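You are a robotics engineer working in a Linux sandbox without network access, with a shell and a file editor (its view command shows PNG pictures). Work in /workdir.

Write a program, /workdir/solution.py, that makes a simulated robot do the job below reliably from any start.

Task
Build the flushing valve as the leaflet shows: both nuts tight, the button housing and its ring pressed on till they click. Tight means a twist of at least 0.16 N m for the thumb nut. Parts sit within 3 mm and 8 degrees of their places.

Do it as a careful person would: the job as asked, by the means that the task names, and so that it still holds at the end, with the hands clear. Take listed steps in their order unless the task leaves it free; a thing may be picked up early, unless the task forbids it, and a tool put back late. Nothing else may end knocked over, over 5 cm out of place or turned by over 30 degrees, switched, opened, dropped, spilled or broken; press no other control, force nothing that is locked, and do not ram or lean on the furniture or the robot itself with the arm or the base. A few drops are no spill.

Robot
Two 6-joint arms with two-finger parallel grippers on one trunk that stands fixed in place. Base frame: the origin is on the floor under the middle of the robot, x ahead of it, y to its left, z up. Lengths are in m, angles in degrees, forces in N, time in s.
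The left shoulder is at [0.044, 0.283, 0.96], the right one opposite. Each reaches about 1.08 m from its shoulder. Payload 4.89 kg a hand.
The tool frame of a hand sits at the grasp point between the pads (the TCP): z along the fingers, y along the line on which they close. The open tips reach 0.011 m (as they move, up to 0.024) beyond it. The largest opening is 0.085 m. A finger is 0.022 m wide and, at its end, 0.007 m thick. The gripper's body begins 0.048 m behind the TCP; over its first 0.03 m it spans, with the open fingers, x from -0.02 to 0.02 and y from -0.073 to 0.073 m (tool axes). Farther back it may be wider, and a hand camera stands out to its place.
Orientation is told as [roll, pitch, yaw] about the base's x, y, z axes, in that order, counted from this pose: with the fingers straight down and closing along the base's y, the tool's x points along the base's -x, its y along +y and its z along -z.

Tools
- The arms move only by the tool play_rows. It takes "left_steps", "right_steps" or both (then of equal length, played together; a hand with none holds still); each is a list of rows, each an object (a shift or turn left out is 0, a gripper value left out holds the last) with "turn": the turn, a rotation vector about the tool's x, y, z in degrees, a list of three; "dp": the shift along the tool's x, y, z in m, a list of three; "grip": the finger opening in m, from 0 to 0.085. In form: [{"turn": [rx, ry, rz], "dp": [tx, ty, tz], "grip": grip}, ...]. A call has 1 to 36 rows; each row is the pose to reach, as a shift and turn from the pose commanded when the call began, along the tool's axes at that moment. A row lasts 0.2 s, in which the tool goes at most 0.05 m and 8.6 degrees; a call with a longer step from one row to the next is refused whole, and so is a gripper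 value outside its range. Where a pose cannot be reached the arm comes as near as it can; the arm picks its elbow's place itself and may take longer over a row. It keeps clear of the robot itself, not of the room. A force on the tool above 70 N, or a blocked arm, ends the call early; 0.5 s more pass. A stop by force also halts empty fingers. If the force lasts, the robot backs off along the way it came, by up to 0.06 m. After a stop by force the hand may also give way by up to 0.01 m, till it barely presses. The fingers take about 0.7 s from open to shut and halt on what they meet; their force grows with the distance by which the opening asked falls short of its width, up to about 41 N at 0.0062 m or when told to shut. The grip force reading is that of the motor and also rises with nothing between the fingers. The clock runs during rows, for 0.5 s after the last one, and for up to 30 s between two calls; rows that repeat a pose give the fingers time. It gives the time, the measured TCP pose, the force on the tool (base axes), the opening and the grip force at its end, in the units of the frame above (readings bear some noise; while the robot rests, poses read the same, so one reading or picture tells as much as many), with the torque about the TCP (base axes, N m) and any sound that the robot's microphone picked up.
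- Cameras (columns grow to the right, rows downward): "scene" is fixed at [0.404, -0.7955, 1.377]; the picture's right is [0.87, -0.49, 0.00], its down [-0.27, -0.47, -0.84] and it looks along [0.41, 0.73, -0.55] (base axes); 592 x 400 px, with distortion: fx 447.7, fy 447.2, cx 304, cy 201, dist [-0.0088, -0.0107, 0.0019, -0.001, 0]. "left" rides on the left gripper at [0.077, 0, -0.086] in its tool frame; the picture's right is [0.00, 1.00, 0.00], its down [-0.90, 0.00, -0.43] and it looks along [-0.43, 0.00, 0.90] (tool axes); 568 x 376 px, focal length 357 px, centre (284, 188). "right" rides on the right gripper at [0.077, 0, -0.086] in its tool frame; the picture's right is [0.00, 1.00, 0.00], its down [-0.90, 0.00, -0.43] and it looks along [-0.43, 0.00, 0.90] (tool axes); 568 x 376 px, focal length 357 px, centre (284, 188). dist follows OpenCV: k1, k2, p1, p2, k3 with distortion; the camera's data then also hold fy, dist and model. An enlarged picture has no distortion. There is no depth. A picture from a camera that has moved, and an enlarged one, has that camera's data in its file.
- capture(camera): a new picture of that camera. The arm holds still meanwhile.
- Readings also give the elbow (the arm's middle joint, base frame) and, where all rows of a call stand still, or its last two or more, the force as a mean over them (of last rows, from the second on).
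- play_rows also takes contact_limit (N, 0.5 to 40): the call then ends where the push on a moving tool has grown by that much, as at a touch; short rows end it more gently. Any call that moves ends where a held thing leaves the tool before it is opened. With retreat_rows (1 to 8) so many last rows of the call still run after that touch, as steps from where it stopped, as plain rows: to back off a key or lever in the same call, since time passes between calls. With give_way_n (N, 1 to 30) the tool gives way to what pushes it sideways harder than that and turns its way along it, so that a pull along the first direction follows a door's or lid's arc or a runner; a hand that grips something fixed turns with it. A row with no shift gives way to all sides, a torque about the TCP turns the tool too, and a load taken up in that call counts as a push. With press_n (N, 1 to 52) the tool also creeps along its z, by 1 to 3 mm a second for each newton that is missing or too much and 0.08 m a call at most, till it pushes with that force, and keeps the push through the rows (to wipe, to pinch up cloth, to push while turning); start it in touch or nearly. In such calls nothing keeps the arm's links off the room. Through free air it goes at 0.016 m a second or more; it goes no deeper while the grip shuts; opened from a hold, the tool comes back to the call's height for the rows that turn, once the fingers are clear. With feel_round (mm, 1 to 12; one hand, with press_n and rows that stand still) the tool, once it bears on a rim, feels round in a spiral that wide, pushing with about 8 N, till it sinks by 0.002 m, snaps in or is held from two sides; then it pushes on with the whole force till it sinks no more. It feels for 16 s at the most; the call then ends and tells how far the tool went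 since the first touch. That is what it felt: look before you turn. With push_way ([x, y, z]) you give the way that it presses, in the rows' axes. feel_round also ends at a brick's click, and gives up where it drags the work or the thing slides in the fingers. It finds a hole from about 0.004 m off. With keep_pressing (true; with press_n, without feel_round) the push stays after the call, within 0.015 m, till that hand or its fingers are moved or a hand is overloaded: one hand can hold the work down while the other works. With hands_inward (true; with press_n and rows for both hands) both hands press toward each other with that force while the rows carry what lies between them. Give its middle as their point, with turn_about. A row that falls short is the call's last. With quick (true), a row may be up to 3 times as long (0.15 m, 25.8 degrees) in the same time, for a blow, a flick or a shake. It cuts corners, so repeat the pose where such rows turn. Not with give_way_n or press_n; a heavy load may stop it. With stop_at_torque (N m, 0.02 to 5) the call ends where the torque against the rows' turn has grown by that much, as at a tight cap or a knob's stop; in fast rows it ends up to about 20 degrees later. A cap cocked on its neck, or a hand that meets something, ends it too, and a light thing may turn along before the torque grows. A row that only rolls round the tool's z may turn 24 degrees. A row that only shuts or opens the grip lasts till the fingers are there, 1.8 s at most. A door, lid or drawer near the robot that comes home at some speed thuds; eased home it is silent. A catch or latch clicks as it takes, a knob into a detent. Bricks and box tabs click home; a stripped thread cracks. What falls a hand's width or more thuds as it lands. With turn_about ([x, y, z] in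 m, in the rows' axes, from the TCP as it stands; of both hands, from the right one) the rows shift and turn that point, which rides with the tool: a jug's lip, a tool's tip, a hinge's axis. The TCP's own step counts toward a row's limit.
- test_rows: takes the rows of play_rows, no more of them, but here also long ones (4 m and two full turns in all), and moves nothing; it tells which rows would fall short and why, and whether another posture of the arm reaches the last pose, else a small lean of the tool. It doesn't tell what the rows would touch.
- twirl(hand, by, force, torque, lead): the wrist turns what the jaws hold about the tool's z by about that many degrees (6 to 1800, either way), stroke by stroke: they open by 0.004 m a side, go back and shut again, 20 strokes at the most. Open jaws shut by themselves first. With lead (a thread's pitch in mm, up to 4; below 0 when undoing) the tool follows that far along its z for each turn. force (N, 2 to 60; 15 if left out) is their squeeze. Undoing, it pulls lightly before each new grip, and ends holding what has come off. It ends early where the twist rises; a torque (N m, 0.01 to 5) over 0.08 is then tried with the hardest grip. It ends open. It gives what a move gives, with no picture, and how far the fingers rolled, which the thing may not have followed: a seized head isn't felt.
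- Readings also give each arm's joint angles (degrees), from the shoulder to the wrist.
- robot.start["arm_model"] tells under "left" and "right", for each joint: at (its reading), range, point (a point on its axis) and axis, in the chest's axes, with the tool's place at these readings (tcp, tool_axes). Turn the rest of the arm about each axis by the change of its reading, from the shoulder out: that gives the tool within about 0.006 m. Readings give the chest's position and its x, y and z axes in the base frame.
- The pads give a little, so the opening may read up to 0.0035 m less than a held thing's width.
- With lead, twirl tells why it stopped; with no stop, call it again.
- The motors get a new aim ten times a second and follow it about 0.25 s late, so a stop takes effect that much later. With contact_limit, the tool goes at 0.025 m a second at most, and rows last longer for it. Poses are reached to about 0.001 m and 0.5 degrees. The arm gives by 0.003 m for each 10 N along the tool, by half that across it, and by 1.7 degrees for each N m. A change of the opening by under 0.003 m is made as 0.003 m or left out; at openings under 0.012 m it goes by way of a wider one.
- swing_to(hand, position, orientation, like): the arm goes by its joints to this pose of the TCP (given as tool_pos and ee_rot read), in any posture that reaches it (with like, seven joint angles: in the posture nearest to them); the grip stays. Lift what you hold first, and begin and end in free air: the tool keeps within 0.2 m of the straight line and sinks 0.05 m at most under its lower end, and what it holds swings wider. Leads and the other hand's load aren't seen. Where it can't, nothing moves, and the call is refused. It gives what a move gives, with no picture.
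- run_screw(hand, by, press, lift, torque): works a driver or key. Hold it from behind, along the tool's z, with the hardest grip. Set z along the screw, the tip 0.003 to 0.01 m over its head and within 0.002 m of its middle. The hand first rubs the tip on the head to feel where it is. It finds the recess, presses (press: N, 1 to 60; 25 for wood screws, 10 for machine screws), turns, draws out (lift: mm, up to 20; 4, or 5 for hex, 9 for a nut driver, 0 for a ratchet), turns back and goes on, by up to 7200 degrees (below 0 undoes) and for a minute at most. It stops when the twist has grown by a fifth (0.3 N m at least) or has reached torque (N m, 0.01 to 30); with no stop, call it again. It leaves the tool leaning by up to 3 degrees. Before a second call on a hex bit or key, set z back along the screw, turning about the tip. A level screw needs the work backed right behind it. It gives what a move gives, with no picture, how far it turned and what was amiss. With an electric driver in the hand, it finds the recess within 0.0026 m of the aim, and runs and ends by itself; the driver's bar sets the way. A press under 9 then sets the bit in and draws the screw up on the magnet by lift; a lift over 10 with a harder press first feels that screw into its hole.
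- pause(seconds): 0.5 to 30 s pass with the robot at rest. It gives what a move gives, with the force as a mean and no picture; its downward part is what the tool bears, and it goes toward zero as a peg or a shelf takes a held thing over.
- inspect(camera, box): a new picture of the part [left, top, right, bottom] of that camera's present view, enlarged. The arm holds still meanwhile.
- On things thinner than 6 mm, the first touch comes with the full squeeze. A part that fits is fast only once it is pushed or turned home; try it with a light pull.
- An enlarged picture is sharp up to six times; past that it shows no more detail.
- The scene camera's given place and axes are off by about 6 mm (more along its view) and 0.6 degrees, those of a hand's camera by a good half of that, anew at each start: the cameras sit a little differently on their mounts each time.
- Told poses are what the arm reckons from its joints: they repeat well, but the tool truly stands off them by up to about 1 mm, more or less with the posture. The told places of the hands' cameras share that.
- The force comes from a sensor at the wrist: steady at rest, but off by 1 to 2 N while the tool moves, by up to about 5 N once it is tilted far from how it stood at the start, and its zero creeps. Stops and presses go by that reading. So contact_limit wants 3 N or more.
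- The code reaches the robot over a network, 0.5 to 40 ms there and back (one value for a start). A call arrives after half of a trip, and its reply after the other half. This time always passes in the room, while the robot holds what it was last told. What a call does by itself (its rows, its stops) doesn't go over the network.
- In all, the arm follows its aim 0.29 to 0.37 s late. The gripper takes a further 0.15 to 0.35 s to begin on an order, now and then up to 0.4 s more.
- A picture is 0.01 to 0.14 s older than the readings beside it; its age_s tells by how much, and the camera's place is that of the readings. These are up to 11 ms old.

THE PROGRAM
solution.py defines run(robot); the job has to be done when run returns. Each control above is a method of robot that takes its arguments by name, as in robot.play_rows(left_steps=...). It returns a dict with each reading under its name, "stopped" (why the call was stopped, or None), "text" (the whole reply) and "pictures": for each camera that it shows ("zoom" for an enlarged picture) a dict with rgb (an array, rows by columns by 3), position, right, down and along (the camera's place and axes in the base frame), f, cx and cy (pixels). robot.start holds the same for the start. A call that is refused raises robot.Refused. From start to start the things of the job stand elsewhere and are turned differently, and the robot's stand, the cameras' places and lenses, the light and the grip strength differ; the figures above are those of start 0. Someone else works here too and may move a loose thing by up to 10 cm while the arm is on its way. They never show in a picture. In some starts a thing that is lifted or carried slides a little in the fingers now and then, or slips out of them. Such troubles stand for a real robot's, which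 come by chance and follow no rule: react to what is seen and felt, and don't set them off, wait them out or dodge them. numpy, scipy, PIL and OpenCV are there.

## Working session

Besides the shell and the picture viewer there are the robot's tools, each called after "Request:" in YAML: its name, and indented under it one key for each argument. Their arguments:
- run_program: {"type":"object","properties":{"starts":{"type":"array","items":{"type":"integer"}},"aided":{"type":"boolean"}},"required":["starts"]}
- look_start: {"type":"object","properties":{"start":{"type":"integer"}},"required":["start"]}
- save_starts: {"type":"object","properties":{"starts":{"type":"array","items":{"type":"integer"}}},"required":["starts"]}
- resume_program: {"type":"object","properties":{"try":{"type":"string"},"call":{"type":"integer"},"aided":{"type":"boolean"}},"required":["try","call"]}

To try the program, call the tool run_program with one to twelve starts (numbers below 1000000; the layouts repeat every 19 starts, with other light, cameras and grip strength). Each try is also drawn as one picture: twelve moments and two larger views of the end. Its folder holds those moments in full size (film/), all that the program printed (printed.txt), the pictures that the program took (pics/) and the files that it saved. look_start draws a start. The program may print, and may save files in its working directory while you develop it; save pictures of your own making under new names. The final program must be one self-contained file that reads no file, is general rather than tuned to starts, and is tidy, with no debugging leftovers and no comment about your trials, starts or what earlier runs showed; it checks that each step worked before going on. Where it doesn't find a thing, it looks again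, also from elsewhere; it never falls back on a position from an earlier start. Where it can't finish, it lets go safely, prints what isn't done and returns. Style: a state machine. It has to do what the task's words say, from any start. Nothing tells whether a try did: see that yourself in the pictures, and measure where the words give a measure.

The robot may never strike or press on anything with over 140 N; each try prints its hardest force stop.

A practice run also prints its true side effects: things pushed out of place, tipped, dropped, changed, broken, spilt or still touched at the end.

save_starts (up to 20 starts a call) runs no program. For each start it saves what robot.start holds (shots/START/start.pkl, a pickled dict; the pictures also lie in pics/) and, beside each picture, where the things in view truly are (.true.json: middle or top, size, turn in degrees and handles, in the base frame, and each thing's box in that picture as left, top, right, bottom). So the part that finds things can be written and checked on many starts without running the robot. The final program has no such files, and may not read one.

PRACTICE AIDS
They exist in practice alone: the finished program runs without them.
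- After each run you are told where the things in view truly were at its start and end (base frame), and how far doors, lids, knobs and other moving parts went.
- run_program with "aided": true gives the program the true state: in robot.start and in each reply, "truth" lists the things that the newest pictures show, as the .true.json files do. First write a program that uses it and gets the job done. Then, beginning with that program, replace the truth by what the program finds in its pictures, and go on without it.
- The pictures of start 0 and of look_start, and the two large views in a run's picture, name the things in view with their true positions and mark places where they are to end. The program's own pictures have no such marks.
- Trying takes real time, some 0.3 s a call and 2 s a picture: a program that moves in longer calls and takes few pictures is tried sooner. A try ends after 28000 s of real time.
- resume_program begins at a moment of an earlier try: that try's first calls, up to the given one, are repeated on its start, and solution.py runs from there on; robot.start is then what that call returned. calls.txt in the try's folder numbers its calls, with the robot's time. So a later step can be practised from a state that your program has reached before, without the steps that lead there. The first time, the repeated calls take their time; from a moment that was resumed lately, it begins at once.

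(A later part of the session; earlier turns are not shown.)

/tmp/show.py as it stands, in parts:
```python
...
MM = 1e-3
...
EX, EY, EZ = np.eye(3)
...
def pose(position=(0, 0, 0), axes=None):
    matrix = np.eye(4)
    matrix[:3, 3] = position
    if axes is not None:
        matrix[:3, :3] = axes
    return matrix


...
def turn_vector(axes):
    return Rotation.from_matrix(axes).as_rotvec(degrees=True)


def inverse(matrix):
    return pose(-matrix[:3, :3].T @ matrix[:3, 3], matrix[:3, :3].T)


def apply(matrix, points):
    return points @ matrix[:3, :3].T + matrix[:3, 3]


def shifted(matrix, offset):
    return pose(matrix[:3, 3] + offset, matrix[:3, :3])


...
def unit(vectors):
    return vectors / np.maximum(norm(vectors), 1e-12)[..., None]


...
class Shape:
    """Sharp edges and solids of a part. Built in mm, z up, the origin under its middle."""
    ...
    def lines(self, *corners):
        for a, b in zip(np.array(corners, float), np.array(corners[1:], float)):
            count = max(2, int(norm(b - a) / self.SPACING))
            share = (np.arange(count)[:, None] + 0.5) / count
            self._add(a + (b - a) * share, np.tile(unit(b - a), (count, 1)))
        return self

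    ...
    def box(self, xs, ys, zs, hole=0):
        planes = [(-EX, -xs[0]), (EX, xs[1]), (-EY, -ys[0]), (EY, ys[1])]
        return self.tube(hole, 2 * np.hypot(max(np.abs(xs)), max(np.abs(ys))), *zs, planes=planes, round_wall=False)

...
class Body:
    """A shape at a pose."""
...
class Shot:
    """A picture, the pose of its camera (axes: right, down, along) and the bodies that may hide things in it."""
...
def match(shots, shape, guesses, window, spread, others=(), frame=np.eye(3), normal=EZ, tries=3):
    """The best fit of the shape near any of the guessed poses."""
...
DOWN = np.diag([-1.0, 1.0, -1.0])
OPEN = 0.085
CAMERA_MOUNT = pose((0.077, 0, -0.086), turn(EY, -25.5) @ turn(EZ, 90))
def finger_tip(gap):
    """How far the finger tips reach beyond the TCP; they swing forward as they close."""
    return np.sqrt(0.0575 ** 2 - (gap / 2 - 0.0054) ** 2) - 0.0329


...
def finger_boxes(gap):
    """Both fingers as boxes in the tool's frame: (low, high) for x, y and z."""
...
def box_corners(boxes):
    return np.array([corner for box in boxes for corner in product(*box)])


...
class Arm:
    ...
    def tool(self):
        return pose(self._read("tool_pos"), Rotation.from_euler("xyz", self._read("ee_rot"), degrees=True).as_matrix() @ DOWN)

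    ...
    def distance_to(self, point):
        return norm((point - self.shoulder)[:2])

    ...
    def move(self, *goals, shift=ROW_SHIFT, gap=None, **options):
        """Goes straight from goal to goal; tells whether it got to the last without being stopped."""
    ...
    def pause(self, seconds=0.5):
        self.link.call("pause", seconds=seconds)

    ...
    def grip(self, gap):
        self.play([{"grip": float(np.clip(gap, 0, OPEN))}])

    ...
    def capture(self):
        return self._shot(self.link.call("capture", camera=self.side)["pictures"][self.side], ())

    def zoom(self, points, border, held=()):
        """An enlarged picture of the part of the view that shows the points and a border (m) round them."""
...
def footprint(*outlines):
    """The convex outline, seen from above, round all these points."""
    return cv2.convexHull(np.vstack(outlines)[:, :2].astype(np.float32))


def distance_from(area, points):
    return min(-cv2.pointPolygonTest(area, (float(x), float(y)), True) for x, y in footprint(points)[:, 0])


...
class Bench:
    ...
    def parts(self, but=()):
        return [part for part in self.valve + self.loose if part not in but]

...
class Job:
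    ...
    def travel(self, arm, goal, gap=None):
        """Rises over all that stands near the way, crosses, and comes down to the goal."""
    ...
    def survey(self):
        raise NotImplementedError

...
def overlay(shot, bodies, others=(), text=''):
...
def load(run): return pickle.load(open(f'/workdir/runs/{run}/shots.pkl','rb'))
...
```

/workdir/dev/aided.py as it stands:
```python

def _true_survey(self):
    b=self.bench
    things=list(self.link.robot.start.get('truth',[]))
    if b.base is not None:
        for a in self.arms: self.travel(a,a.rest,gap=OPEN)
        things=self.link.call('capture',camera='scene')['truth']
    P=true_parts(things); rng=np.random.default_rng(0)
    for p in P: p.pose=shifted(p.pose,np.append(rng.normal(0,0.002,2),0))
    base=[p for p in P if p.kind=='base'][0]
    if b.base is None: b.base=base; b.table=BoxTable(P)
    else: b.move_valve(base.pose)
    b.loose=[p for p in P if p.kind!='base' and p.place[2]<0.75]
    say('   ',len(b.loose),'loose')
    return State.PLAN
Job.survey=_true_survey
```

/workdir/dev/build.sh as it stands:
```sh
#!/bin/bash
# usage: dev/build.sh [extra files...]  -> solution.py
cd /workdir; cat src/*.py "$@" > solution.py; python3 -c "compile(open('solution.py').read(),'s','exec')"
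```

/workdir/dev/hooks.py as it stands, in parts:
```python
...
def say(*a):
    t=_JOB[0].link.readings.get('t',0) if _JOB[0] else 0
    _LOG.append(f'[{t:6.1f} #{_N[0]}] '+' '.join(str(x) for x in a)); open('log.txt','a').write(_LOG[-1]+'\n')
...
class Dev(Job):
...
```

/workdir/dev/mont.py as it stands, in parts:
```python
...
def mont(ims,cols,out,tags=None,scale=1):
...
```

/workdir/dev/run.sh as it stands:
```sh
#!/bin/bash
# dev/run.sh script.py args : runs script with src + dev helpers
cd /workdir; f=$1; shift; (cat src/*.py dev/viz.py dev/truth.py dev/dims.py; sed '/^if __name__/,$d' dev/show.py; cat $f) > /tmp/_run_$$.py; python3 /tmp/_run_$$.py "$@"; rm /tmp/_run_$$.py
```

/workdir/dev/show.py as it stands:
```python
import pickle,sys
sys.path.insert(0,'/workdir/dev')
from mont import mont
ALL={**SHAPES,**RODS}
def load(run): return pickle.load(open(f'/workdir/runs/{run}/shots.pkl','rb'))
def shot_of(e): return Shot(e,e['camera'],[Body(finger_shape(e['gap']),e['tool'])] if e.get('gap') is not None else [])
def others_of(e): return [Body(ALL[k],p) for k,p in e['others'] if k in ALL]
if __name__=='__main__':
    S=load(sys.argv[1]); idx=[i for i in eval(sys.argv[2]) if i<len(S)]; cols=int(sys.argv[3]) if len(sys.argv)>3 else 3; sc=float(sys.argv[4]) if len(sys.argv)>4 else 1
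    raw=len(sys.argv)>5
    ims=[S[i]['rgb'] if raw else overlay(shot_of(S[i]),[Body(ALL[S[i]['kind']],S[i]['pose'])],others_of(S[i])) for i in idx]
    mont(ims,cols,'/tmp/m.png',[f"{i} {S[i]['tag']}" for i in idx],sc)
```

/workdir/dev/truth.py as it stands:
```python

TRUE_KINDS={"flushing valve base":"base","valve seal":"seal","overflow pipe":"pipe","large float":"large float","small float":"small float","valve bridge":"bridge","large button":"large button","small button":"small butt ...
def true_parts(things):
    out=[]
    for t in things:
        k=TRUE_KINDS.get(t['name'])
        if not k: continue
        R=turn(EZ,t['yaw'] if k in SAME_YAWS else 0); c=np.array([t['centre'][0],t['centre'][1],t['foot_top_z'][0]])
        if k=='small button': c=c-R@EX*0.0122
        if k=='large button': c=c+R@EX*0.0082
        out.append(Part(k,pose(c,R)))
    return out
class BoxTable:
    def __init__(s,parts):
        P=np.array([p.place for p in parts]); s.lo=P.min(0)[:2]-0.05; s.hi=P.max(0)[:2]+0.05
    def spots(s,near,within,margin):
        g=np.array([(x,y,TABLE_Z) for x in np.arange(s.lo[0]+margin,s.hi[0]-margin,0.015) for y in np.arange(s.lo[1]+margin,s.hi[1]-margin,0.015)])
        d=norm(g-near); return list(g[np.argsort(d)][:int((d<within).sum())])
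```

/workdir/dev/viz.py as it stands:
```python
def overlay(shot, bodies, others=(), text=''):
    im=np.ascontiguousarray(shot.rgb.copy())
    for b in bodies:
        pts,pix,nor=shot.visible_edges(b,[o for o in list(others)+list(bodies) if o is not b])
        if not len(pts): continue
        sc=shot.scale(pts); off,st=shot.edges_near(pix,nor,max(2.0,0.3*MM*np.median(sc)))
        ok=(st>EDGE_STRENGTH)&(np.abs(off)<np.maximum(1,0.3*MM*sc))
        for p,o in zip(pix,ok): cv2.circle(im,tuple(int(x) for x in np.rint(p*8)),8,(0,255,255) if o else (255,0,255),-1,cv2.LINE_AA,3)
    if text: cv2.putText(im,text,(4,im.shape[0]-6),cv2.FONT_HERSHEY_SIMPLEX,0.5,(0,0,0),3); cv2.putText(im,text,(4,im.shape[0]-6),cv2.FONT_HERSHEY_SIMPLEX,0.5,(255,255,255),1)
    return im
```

View /tmp/m.png

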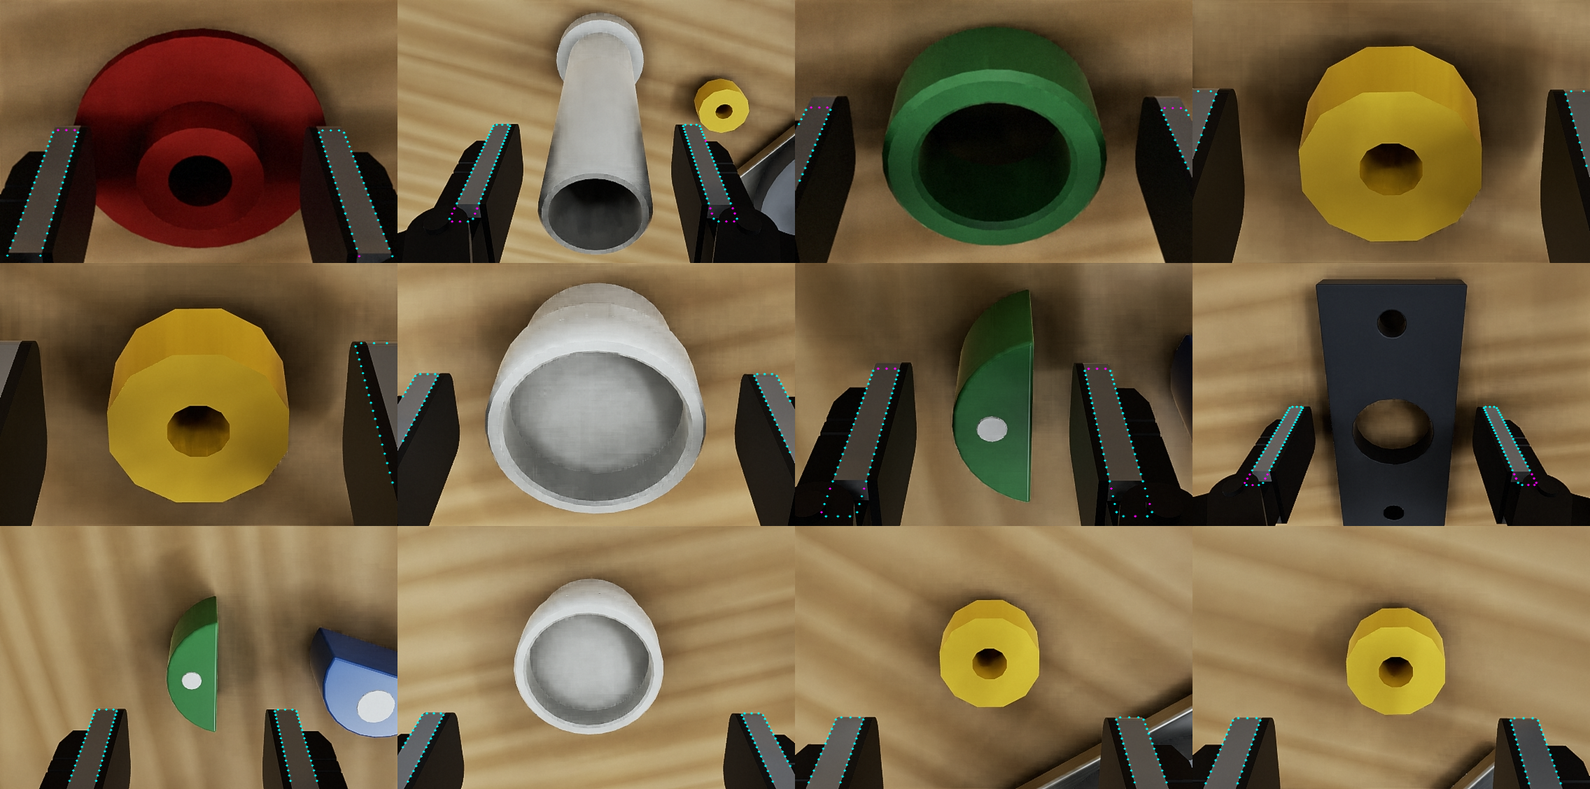

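```bash
cd /workdir && cat > dev/e7.py <<'EOF'

def run(robot):
    _JOB[0]=job=Dev(robot); job.survey(); b=job.bench; out=[]; fing=[]
    def rec(a,s): return dict(rgb=s.rgb,f=s.f,cx=s.centre[0]+.5,cy=s.centre[1]+.5,tool=a.tool,gap=a.gap,side=a.side,camera=s.camera)
    for a in job.arms:
        for n,(x,y) in enumerate(((0.62,0.45),(0.80,0.45),(0.80,0.14),(0.62,0.14))):
            job.travel(a,pose((x,y*a.sign,1.10),DOWN),gap=OPEN); a.pause(); out.append(rec(a,a.capture()))
            if n==2:
                a.grip(0.03); a.pause(); fing.append(rec(a,a.zoom(apply(a.tool,box_corners(finger_boxes(a.gap)[[0,3]])),0.008)))
        spots=[s for s in b.table.spots(np.array([0.75,0.3*a.sign,0.74]),0.4,0.06) if min(distance_from(footprint(p.outline),s[None]) for p in b.parts())>0.075 and a.distance_to(s)<0.85]
        for gap in (0.03,0.07) if spots else ():
            job.travel(a,pose(spots[0]+0.035*EZ,DOWN),gap=gap); a.pause(1)
            a.move(shifted(a.tool,-0.03*EZ),shift=0.001,contact_limit=4); a.pause()
            say('touch',a.side,round(a.gap/MM,1),'tcp over table',round((a.tool[2,3]-0.74)/MM,2),'formula',round(finger_tip(a.gap)/MM,2),a.force)
    _pk.dump(dict(survey=out,fingers=fing,truth=robot.start['truth']),open('survey2.pkl','wb'))
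EOF
dev/build.sh dev/truth.py dev/hooks.py dev/aided.py dev/e7.py
```

```text
(no output)
```

Request:
run_program:
  starts: [4,12,0,3,9,17]
  aided: true

```text
start 4: the program ran to its end; ended at 64 s after 40 calls; force stops 0; side effects: none; picture: runs/013_start4/film.png
truly, at the start (base frame, m): flushing valve base middle [0.944, -0.124, 0.819], turned 152.0 degrees; valve seal middle [0.884, 0.117, 0.747], turned 175.0 degrees; overflow pipe middle [0.735, -0.193, 0.796], turned -109.0 degrees; large float middle [0.728, 0.181, 0.757], turned -172.0 degrees; small float middle [0.767, 0.049, 0.75], turned -45.0 degrees; valve bridge middle [0.912, -0.444, 0.745], turned 169.0 degrees; large button middle [0.905, -0.325, 0.752], turned -119.0 degrees; small button middle [0.96, -0.345, 0.752], turned -11.0 degrees; thumb nut middle [0.671, -0.09, 0.748], turned 152.0 degrees; thumb nut middle [0.742, -0.127, 0.748], turned -104.0 degrees; button housing middle [0.672, -0.372, 0.758], turned 119.0 degrees; button ring middle [0.819, -0.53, 0.747], turned 6.0 degrees
truly, at the end (base frame, m): flushing valve base middle [0.944, -0.124, 0.819], turned 152.0 degrees; valve seal middle [0.884, 0.117, 0.747], turned 175.0 degrees; overflow pipe middle [0.735, -0.193, 0.796], turned -109.0 degrees; large float middle [0.728, 0.181, 0.757], turned -172.0 degrees; small float middle [0.767, 0.049, 0.75], turned -45.0 degrees; valve bridge middle [0.912, -0.444, 0.745], turned 169.0 degrees; large button middle [0.905, -0.325, 0.752], turned -119.0 degrees; small button middle [0.96, -0.345, 0.752], turned -11.0 degrees; thumb nut middle [0.671, -0.09, 0.748], turned 152.0 degrees; thumb nut middle [0.742, -0.127, 0.748], turned -104.0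 degrees; button housing middle [0.672, -0.372, 0.758], turned 119.0 degrees

start 12: the program ran to its end; ended at 62 s after 41 calls; force stops 0; side effects: none; picture: runs/013_start12/film.png
truly, at the start (base frame, m): flushing valve base middle [0.71, 0.022, 0.819], turned 4.0 degrees; valve seal middle [0.925, 0.075, 0.747], turned -145.0 degrees; overflow pipe middle [0.841, -0.022, 0.796], turned 118.0 degrees; large float middle [0.811, 0.195, 0.757], turned -95.0 degrees; small float middle [0.677, 0.158, 0.75], turned -37.0 degrees; valve bridge middle [0.994, -0.13, 0.745], turned 88.0 degrees; large button middle [0.782, -0.231, 0.752], turned -45.0 degrees; small button middle [0.937, -0.028, 0.752], turned -27.0 degrees; thumb nut middle [0.721, -0.137, 0.748], turned -160.0 degrees; thumb nut middle [0.73, -0.264, 0.748], turned 176.0 degrees; button housing middle [0.912, -0.381, 0.758], turned -86.0 degrees; button ring middle [0.95, -0.271, 0.747], turned 36.0 degrees
truly, at the end (base frame, m): flushing valve base middle [0.71, 0.022, 0.819], turned 4.0 degrees; valve seal middle [0.925, 0.075, 0.747], turned -145.0 degrees; overflow pipe middle [0.841, -0.022, 0.796], turned 118.0 degrees; large float middle [0.811, 0.195, 0.757], turned -95.0 degrees; small float middle [0.677, 0.158, 0.75], turned -37.0 degrees; valve bridge middle [0.994, -0.13, 0.745], turned 88.0 degrees; large button middle [0.782, -0.231, 0.752], turned -45.0 degrees; small button middle [0.937, -0.028, 0.752], turned -27.0 degrees; thumb nut middle [0.721, -0.137, 0.748], turned -160.0 degrees; thumb nut middle [0.73, -0.264, 0.748], turned 176.0 degrees; button housing middle [0.912, -0.381, 0.758], turned -86.0 degrees; button ring middle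 [0.95, -0.271, 0.747], turned 36.0 degrees

start 0: the program ran to its end; ended at 85 s after 51 calls; force stops 0; side effects: none; picture: runs/013_start0/film.png
truly, at the start (base frame, m): flushing valve base middle [0.895, 0.195, 0.819], turned -33.0 degrees; valve seal middle [0.688, 0.178, 0.747], turned 80.0 degrees; overflow pipe middle [0.689, 0.082, 0.796], turned -177.0 degrees; large float middle [0.85, 0.042, 0.757], turned -159.0 degrees; small float middle [0.685, -0.115, 0.75], turned -19.0 degrees; valve bridge middle [0.815, -0.15, 0.745], turned -40.0 degrees; large button middle [0.701, -0.204, 0.752], turned -161.0 degrees; small button middle [0.724, -0.351, 0.752], turned 109.0 degrees; thumb nut middle [0.884, -0.039, 0.748], turned -146.0 degrees; thumb nut middle [0.648, -0.18, 0.748], turned -72.0 degrees; button housing middle [0.826, -0.31, 0.758], turned 152.0 degrees; button ring middle [0.81, -0.427, 0.747], turned -167.0 degrees
truly, at the end (base frame, m): flushing valve base middle [0.895, 0.195, 0.819], turned -33.0 degrees; valve seal middle [0.688, 0.178, 0.747], turned 80.0 degrees; overflow pipe middle [0.689, 0.082, 0.796], turned -177.0 degrees; large float middle [0.85, 0.042, 0.757], turned -159.0 degrees; small float middle [0.685, -0.115, 0.75], turned -19.0 degrees; valve bridge middle [0.815, -0.15, 0.745], turned -40.0 degrees; large button middle [0.701, -0.204, 0.752], turned -161.0 degrees; small button middle [0.724, -0.351, 0.752], turned 109.0 degrees; thumb nut middle [0.884, -0.039, 0.748], turned -146.0 degrees; thumb nut middle [0.648, -0.18, 0.748], turned -72.0 degrees; button housing middle [0.826, -0.31, 0.758], turned 152.0 degrees; button ring middle [0.81, -0.427, 0.747], turned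 -167.0 degrees

start 3: the program ran to its end; ended at 82 s after 49 calls; force stops 0; side effects: none; picture: runs/013_start3/film.png
truly, at the start (base frame, m): flushing valve base middle [0.822, -0.119, 0.819], turned 113.0 degrees; valve seal middle [0.858, 0.015, 0.747], turned -92.0 degrees; overflow pipe middle [0.95, 0.048, 0.796], turned 100.0 degrees; large float middle [0.855, 0.132, 0.757], turned -138.0 degrees; small float middle [0.692, 0.138, 0.75], turned 162.0 degrees; valve bridge middle [0.972, -0.211, 0.745], turned 81.0 degrees; large button middle [0.685, -0.161, 0.752], turned 10.0 degrees; small button middle [0.977, -0.4, 0.752], turned -128.0 degrees; thumb nut middle [0.787, -0.362, 0.748], turned 140.0 degrees; thumb nut middle [0.653, -0.391, 0.748], turned 6.0 degrees; button housing middle [0.966, -0.087, 0.758], turned -113.0 degrees; button ring middle [0.878, -0.391, 0.747], turned -113.0 degrees
truly, at the end (base frame, m): flushing valve base middle [0.822, -0.119, 0.819], turned 113.0 degrees; valve seal middle [0.858, 0.015, 0.747], turned -92.0 degrees; overflow pipe middle [0.95, 0.048, 0.796], turned 100.0 degrees; large float middle [0.855, 0.132, 0.757], turned -138.0 degrees; small float middle [0.692, 0.138, 0.75], turned 162.0 degrees; valve bridge middle [0.972, -0.211, 0.745], turned 81.0 degrees; large button middle [0.685, -0.161, 0.752], turned 10.0 degrees; small button middle [0.977, -0.4, 0.752], turned -128.0 degrees; thumb nut middle [0.787, -0.362, 0.748], turned 140.0 degrees; thumb nut middle [0.653, -0.391, 0.748], turned 6.0 degrees; button housing middle [0.966, -0.087, 0.758], turned -113.0 degrees; button ring middle [0.878, -0.391, 0.747], turned -113.0 degrees; flushing valve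 leaflet middle [1.139, -0.183, 0.873], turned -95.0 degrees

start 9: the program ran to its end; ended at 88 s after 50 calls; force stops 0; side effects: none; picture: runs/013_start9/film.png
truly, at the start (base frame, m): flushing valve base middle [0.862, -0.182, 0.819], turned 79.0 degrees; valve seal middle [0.728, 0.146, 0.747], turned -68.0 degrees; overflow pipe middle [1.015, 0.043, 0.796], turned -30.0 degrees; large float middle [0.702, -0.172, 0.757], turned -133.0 degrees; small float middle [0.706, -0.044, 0.75], turned 17.0 degrees; valve bridge middle [0.954, -0.356, 0.745], turned 70.0 degrees; large button middle [0.752, 0.038, 0.752], turned -8.0 degrees; small button middle [0.876, -0.537, 0.752], turned 151.0 degrees; thumb nut middle [0.852, -0.005, 0.748], turned 78.0 degrees; thumb nut middle [0.643, -0.345, 0.748], turned -154.0 degrees; button housing middle [0.728, -0.415, 0.758], turned -107.0 degrees; button ring middle [0.753, -0.317, 0.747], turned 137.0 degrees
truly, at the end (base frame, m): flushing valve base middle [0.862, -0.182, 0.819], turned 79.0 degrees; valve seal middle [0.728, 0.146, 0.747], turned -68.0 degrees; overflow pipe middle [1.015, 0.043, 0.796], turned -30.0 degrees; large float middle [0.702, -0.172, 0.757], turned -133.0 degrees; small float middle [0.706, -0.044, 0.75], turned 17.0 degrees; valve bridge middle [0.954, -0.356, 0.745], turned 70.0 degrees; large button middle [0.752, 0.038, 0.752], turned -8.0 degrees; small button middle [0.876, -0.537, 0.752], turned 151.0 degrees; thumb nut middle [0.852, -0.005, 0.748], turned 78.0 degrees; thumb nut middle [0.643, -0.345, 0.748], turned -154.0 degrees; button housing middle [0.728, -0.415, 0.758], turned -107.0 degrees; button ring middle [0.753,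 -0.317, 0.747], turned 137.0 degrees; flushing valve leaflet middle [1.186, -0.26, 0.873], turned -93.0 degrees

start 17: the program ran to its end; ended at 83 s after 49 calls; force stops 0; side effects: none; picture: runs/013_start17/film.png
truly, at the start (base frame, m): flushing valve base middle [0.938, -0.162, 0.819], turned 121.0 degrees; valve seal middle [0.728, 0.026, 0.747], turned -58.0 degrees; overflow pipe middle [0.868, 0.017, 0.796], turned -52.0 degrees; large float middle [0.733, 0.238, 0.757], turned 3.0 degrees; small float middle [0.86, 0.162, 0.75], turned 81.0 degrees; valve bridge middle [0.861, -0.34, 0.745], turned 40.0 degrees; large button middle [0.677, -0.25, 0.752], turned -165.0 degrees; small button middle [0.716, -0.344, 0.752], turned -87.0 degrees; thumb nut middle [0.94, 0.034, 0.748], turned 133.0 degrees; thumb nut middle [0.779, -0.172, 0.748], turned 35.0 degrees; button housing middle [0.71, -0.144, 0.758], turned -113.0 degrees; button ring middle [0.696, -0.44, 0.747], turned 37.0 degrees
truly, at the end (base frame, m): flushing valve base middle [0.938, -0.162, 0.819], turned 121.0 degrees; valve seal middle [0.728, 0.026, 0.747], turned -58.0 degrees; overflow pipe middle [0.868, 0.017, 0.796], turned -52.0 degrees; large float middle [0.733, 0.238, 0.757], turned 3.0 degrees; small float middle [0.86, 0.162, 0.75], turned 81.0 degrees; valve bridge middle [0.861, -0.34, 0.745], turned 40.0 degrees; large button middle [0.677, -0.25, 0.752], turned -165.0 degrees; small button middle [0.716, -0.344, 0.752], turned -87.0 degrees; thumb nut middle [0.94, 0.034, 0.748], turned 133.0 degrees; thumb nut middle [0.779, -0.172, 0.748], turned 35.0 degrees; button housing middle [0.71, -0.144, 0.758], turned -113.0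 degrees; button ring middle [0.696, -0.44, 0.747], turned 37.0 degrees; flushing valve leaflet middle [1.187, -0.116, 0.873], turned -88.0 degrees
```

```bash
cd /workdir && grep -h touch runs/013_*/log.txt | grep -v play_rows; cat > dev/t7.py <<'EOF'
def fshape(gap,p):
    a,b,L,dz=p; half=gap/2/MM; tip=finger_tip(gap)/MM+dz; sh=Shape()
    for s in (1,-1):
        sh.lines(*[(11,s*(half+y),tip-z) for y,z in ((a,L),(a,0),(b,0),(b,L),(a,L))])
        sh.lines((11,s*half,tip),(-11,s*half,tip),(-11,s*half,tip-L))
    return sh.box((-1,1),(-1,1),(0,0.1))
ims=[]
for k in (4,12,0,3,9,17):
    for e in pickle.load(open(f'runs/013_start{k}/survey2.pkl','rb'))['fingers']:
        s=Shot(e,e['camera']); sh=fshape(e['gap'],[1.7,6.7,32,-5])
        ray=unit(e['tool'][:3,3]-s.eye)
        f=match([s],sh,[shifted(e['tool'],d*ray) for d in (0,-.004,.004)],0.008,(4,4,4,.3,.3,.3),normal=ray,tries=4)
        d=inverse(CAMERA_MOUNT)@inverse(f.pose)@e['camera']
        print(k,e['side'],round(f.support,2),f.count,np.round(d[:3,3]/MM,2),np.round(turn_vector(d[:3,:3]),2)); ims.append(overlay(s,[Body(sh,f.pose)]))
mont(ims,4,'/tmp/m.png',None,.7)
EOF
dev/run.sh dev/t7.py
```

```text
[  30.1 #20] touch left 30.3 tcp over table 23.8 formula 23.77 [-0.1  0.2  0.8]
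[  41.1 #25] touch left 70.5 tcp over table 16.4 formula 16.24 [0.4 0.1 0.7]
[  74.6 #46] touch right 30.3 tcp over table 23.6 formula 23.77 [-0.5 -0.1  0.2]
[  84.6 #51] touch right 70.5 tcp over table 16.1 formula 16.24 [-0.4 -0.2  0.6]
[  51.9 #36] touch right 29.6 tcp over table 23.2 formula 23.83 [ 0.1 -0.2 -0.3]
[  61.9 #41] touch right 69.6 tcp over table 15.9 formula 16.52 [ 0.1 -0.2  0.7]
[  30.4 #20] touch left 30.4 tcp over table 23.5 formula 23.76 [ 0.7 -0.2  0.6]
[  39.4 #24] touch left 70.4 tcp over table 16.2 formula 16.28 [0.9 0.6 1.2]
[  71.3 #44] touch right 30.4 tcp over table 23.4 formula 23.76 [-0.2 -0.5  0.2]
[  82.6 #49] touch right 70.4 tcp over table 15.9 formula 16.28 [0.1 0.  0.7]
[  29.7 #20] touch left 30.4 tcp over table 24.4 formula 23.76 [ 0.4  0.  -0.1]
[  39.8 #24] touch left 70.4 tcp over table 17.3 formula 16.28 [ 0.3 -0.1  0. ]
[  71.8 #45] touch right 30.4 tcp over table 23.3 formula 23.76 [0.2 0.1 0.7]
[  82.1 #49] touch right 70.4 tcp over table 16.0 formula 16.28 [0.2 0.7 1.3]
[  54.0 #36] touch right 29.7 tcp over table 23.6 formula 23.82 [1.  0.6 0.4]
[  64.3 #40] touch right 69.7 tcp over table 16.1 formula 16.49 [0.5 0.1 0.4]
[  31.9 #20] touch left 29.9 tcp over table 23.3 formula 23.8 [-0.1  0.4 -0.5]
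[  42.7 #25] touch left 69.9 tcp over table 16.1 formula 16.43 [-0.2  0.2  0.4]
[  76.4 #45] touch right 29.9 tcp over table 23.4 formula 23.8 [-0.1  0.5  1.2]
[  87.7 #50] touch right 69.9 tcp over table 16.1 formula 16.43 [-0.5  0.   2.1]
4 left 0.94 166 [-0.95 -2.51 -3.63] [ 0.02  0.   -0.01]
4 right 0.94 166 [ 2.65  2.56 -1.66] [ 0.03  0.03 -0.01]
12 left 0.9 166 [-1.96  1.75 -6.9 ] [ 0.02 -0.    0.03]
12 right 0.9 166 [-1.34  3.61 -1.04] [0.   0.11 0.01]
0 left 0.9 166 [ 1.01 -0.98 -3.62] [-0.01  0.07  0.04]
0 right 0.92 166 [0.9  0.51 3.47] [0.01 0.05 0.02]
3 left 0.9 166 [ 4.25 -1.66 -7.01] [0.02 0.01 0.06]
3 right 0.94 166 [ 1.38  0.54 -3.62] [ 0.02 -0.05 -0.03]
9 left 0.91 166 [1.42 2.58 3.38] [-0.01  0.    0.02]
9 right 0.9 166 [1.44 1.45 3.53] [ 0.03 -0.   -0.  ]
17 left 0.87 166 [-3.63 -1.26  1.34] [-0.   -0.1  -0.04]
17 right 0.93 166 [ 1.92  1.01 -2.91] [ 0.02 -0.01  0.01]
```

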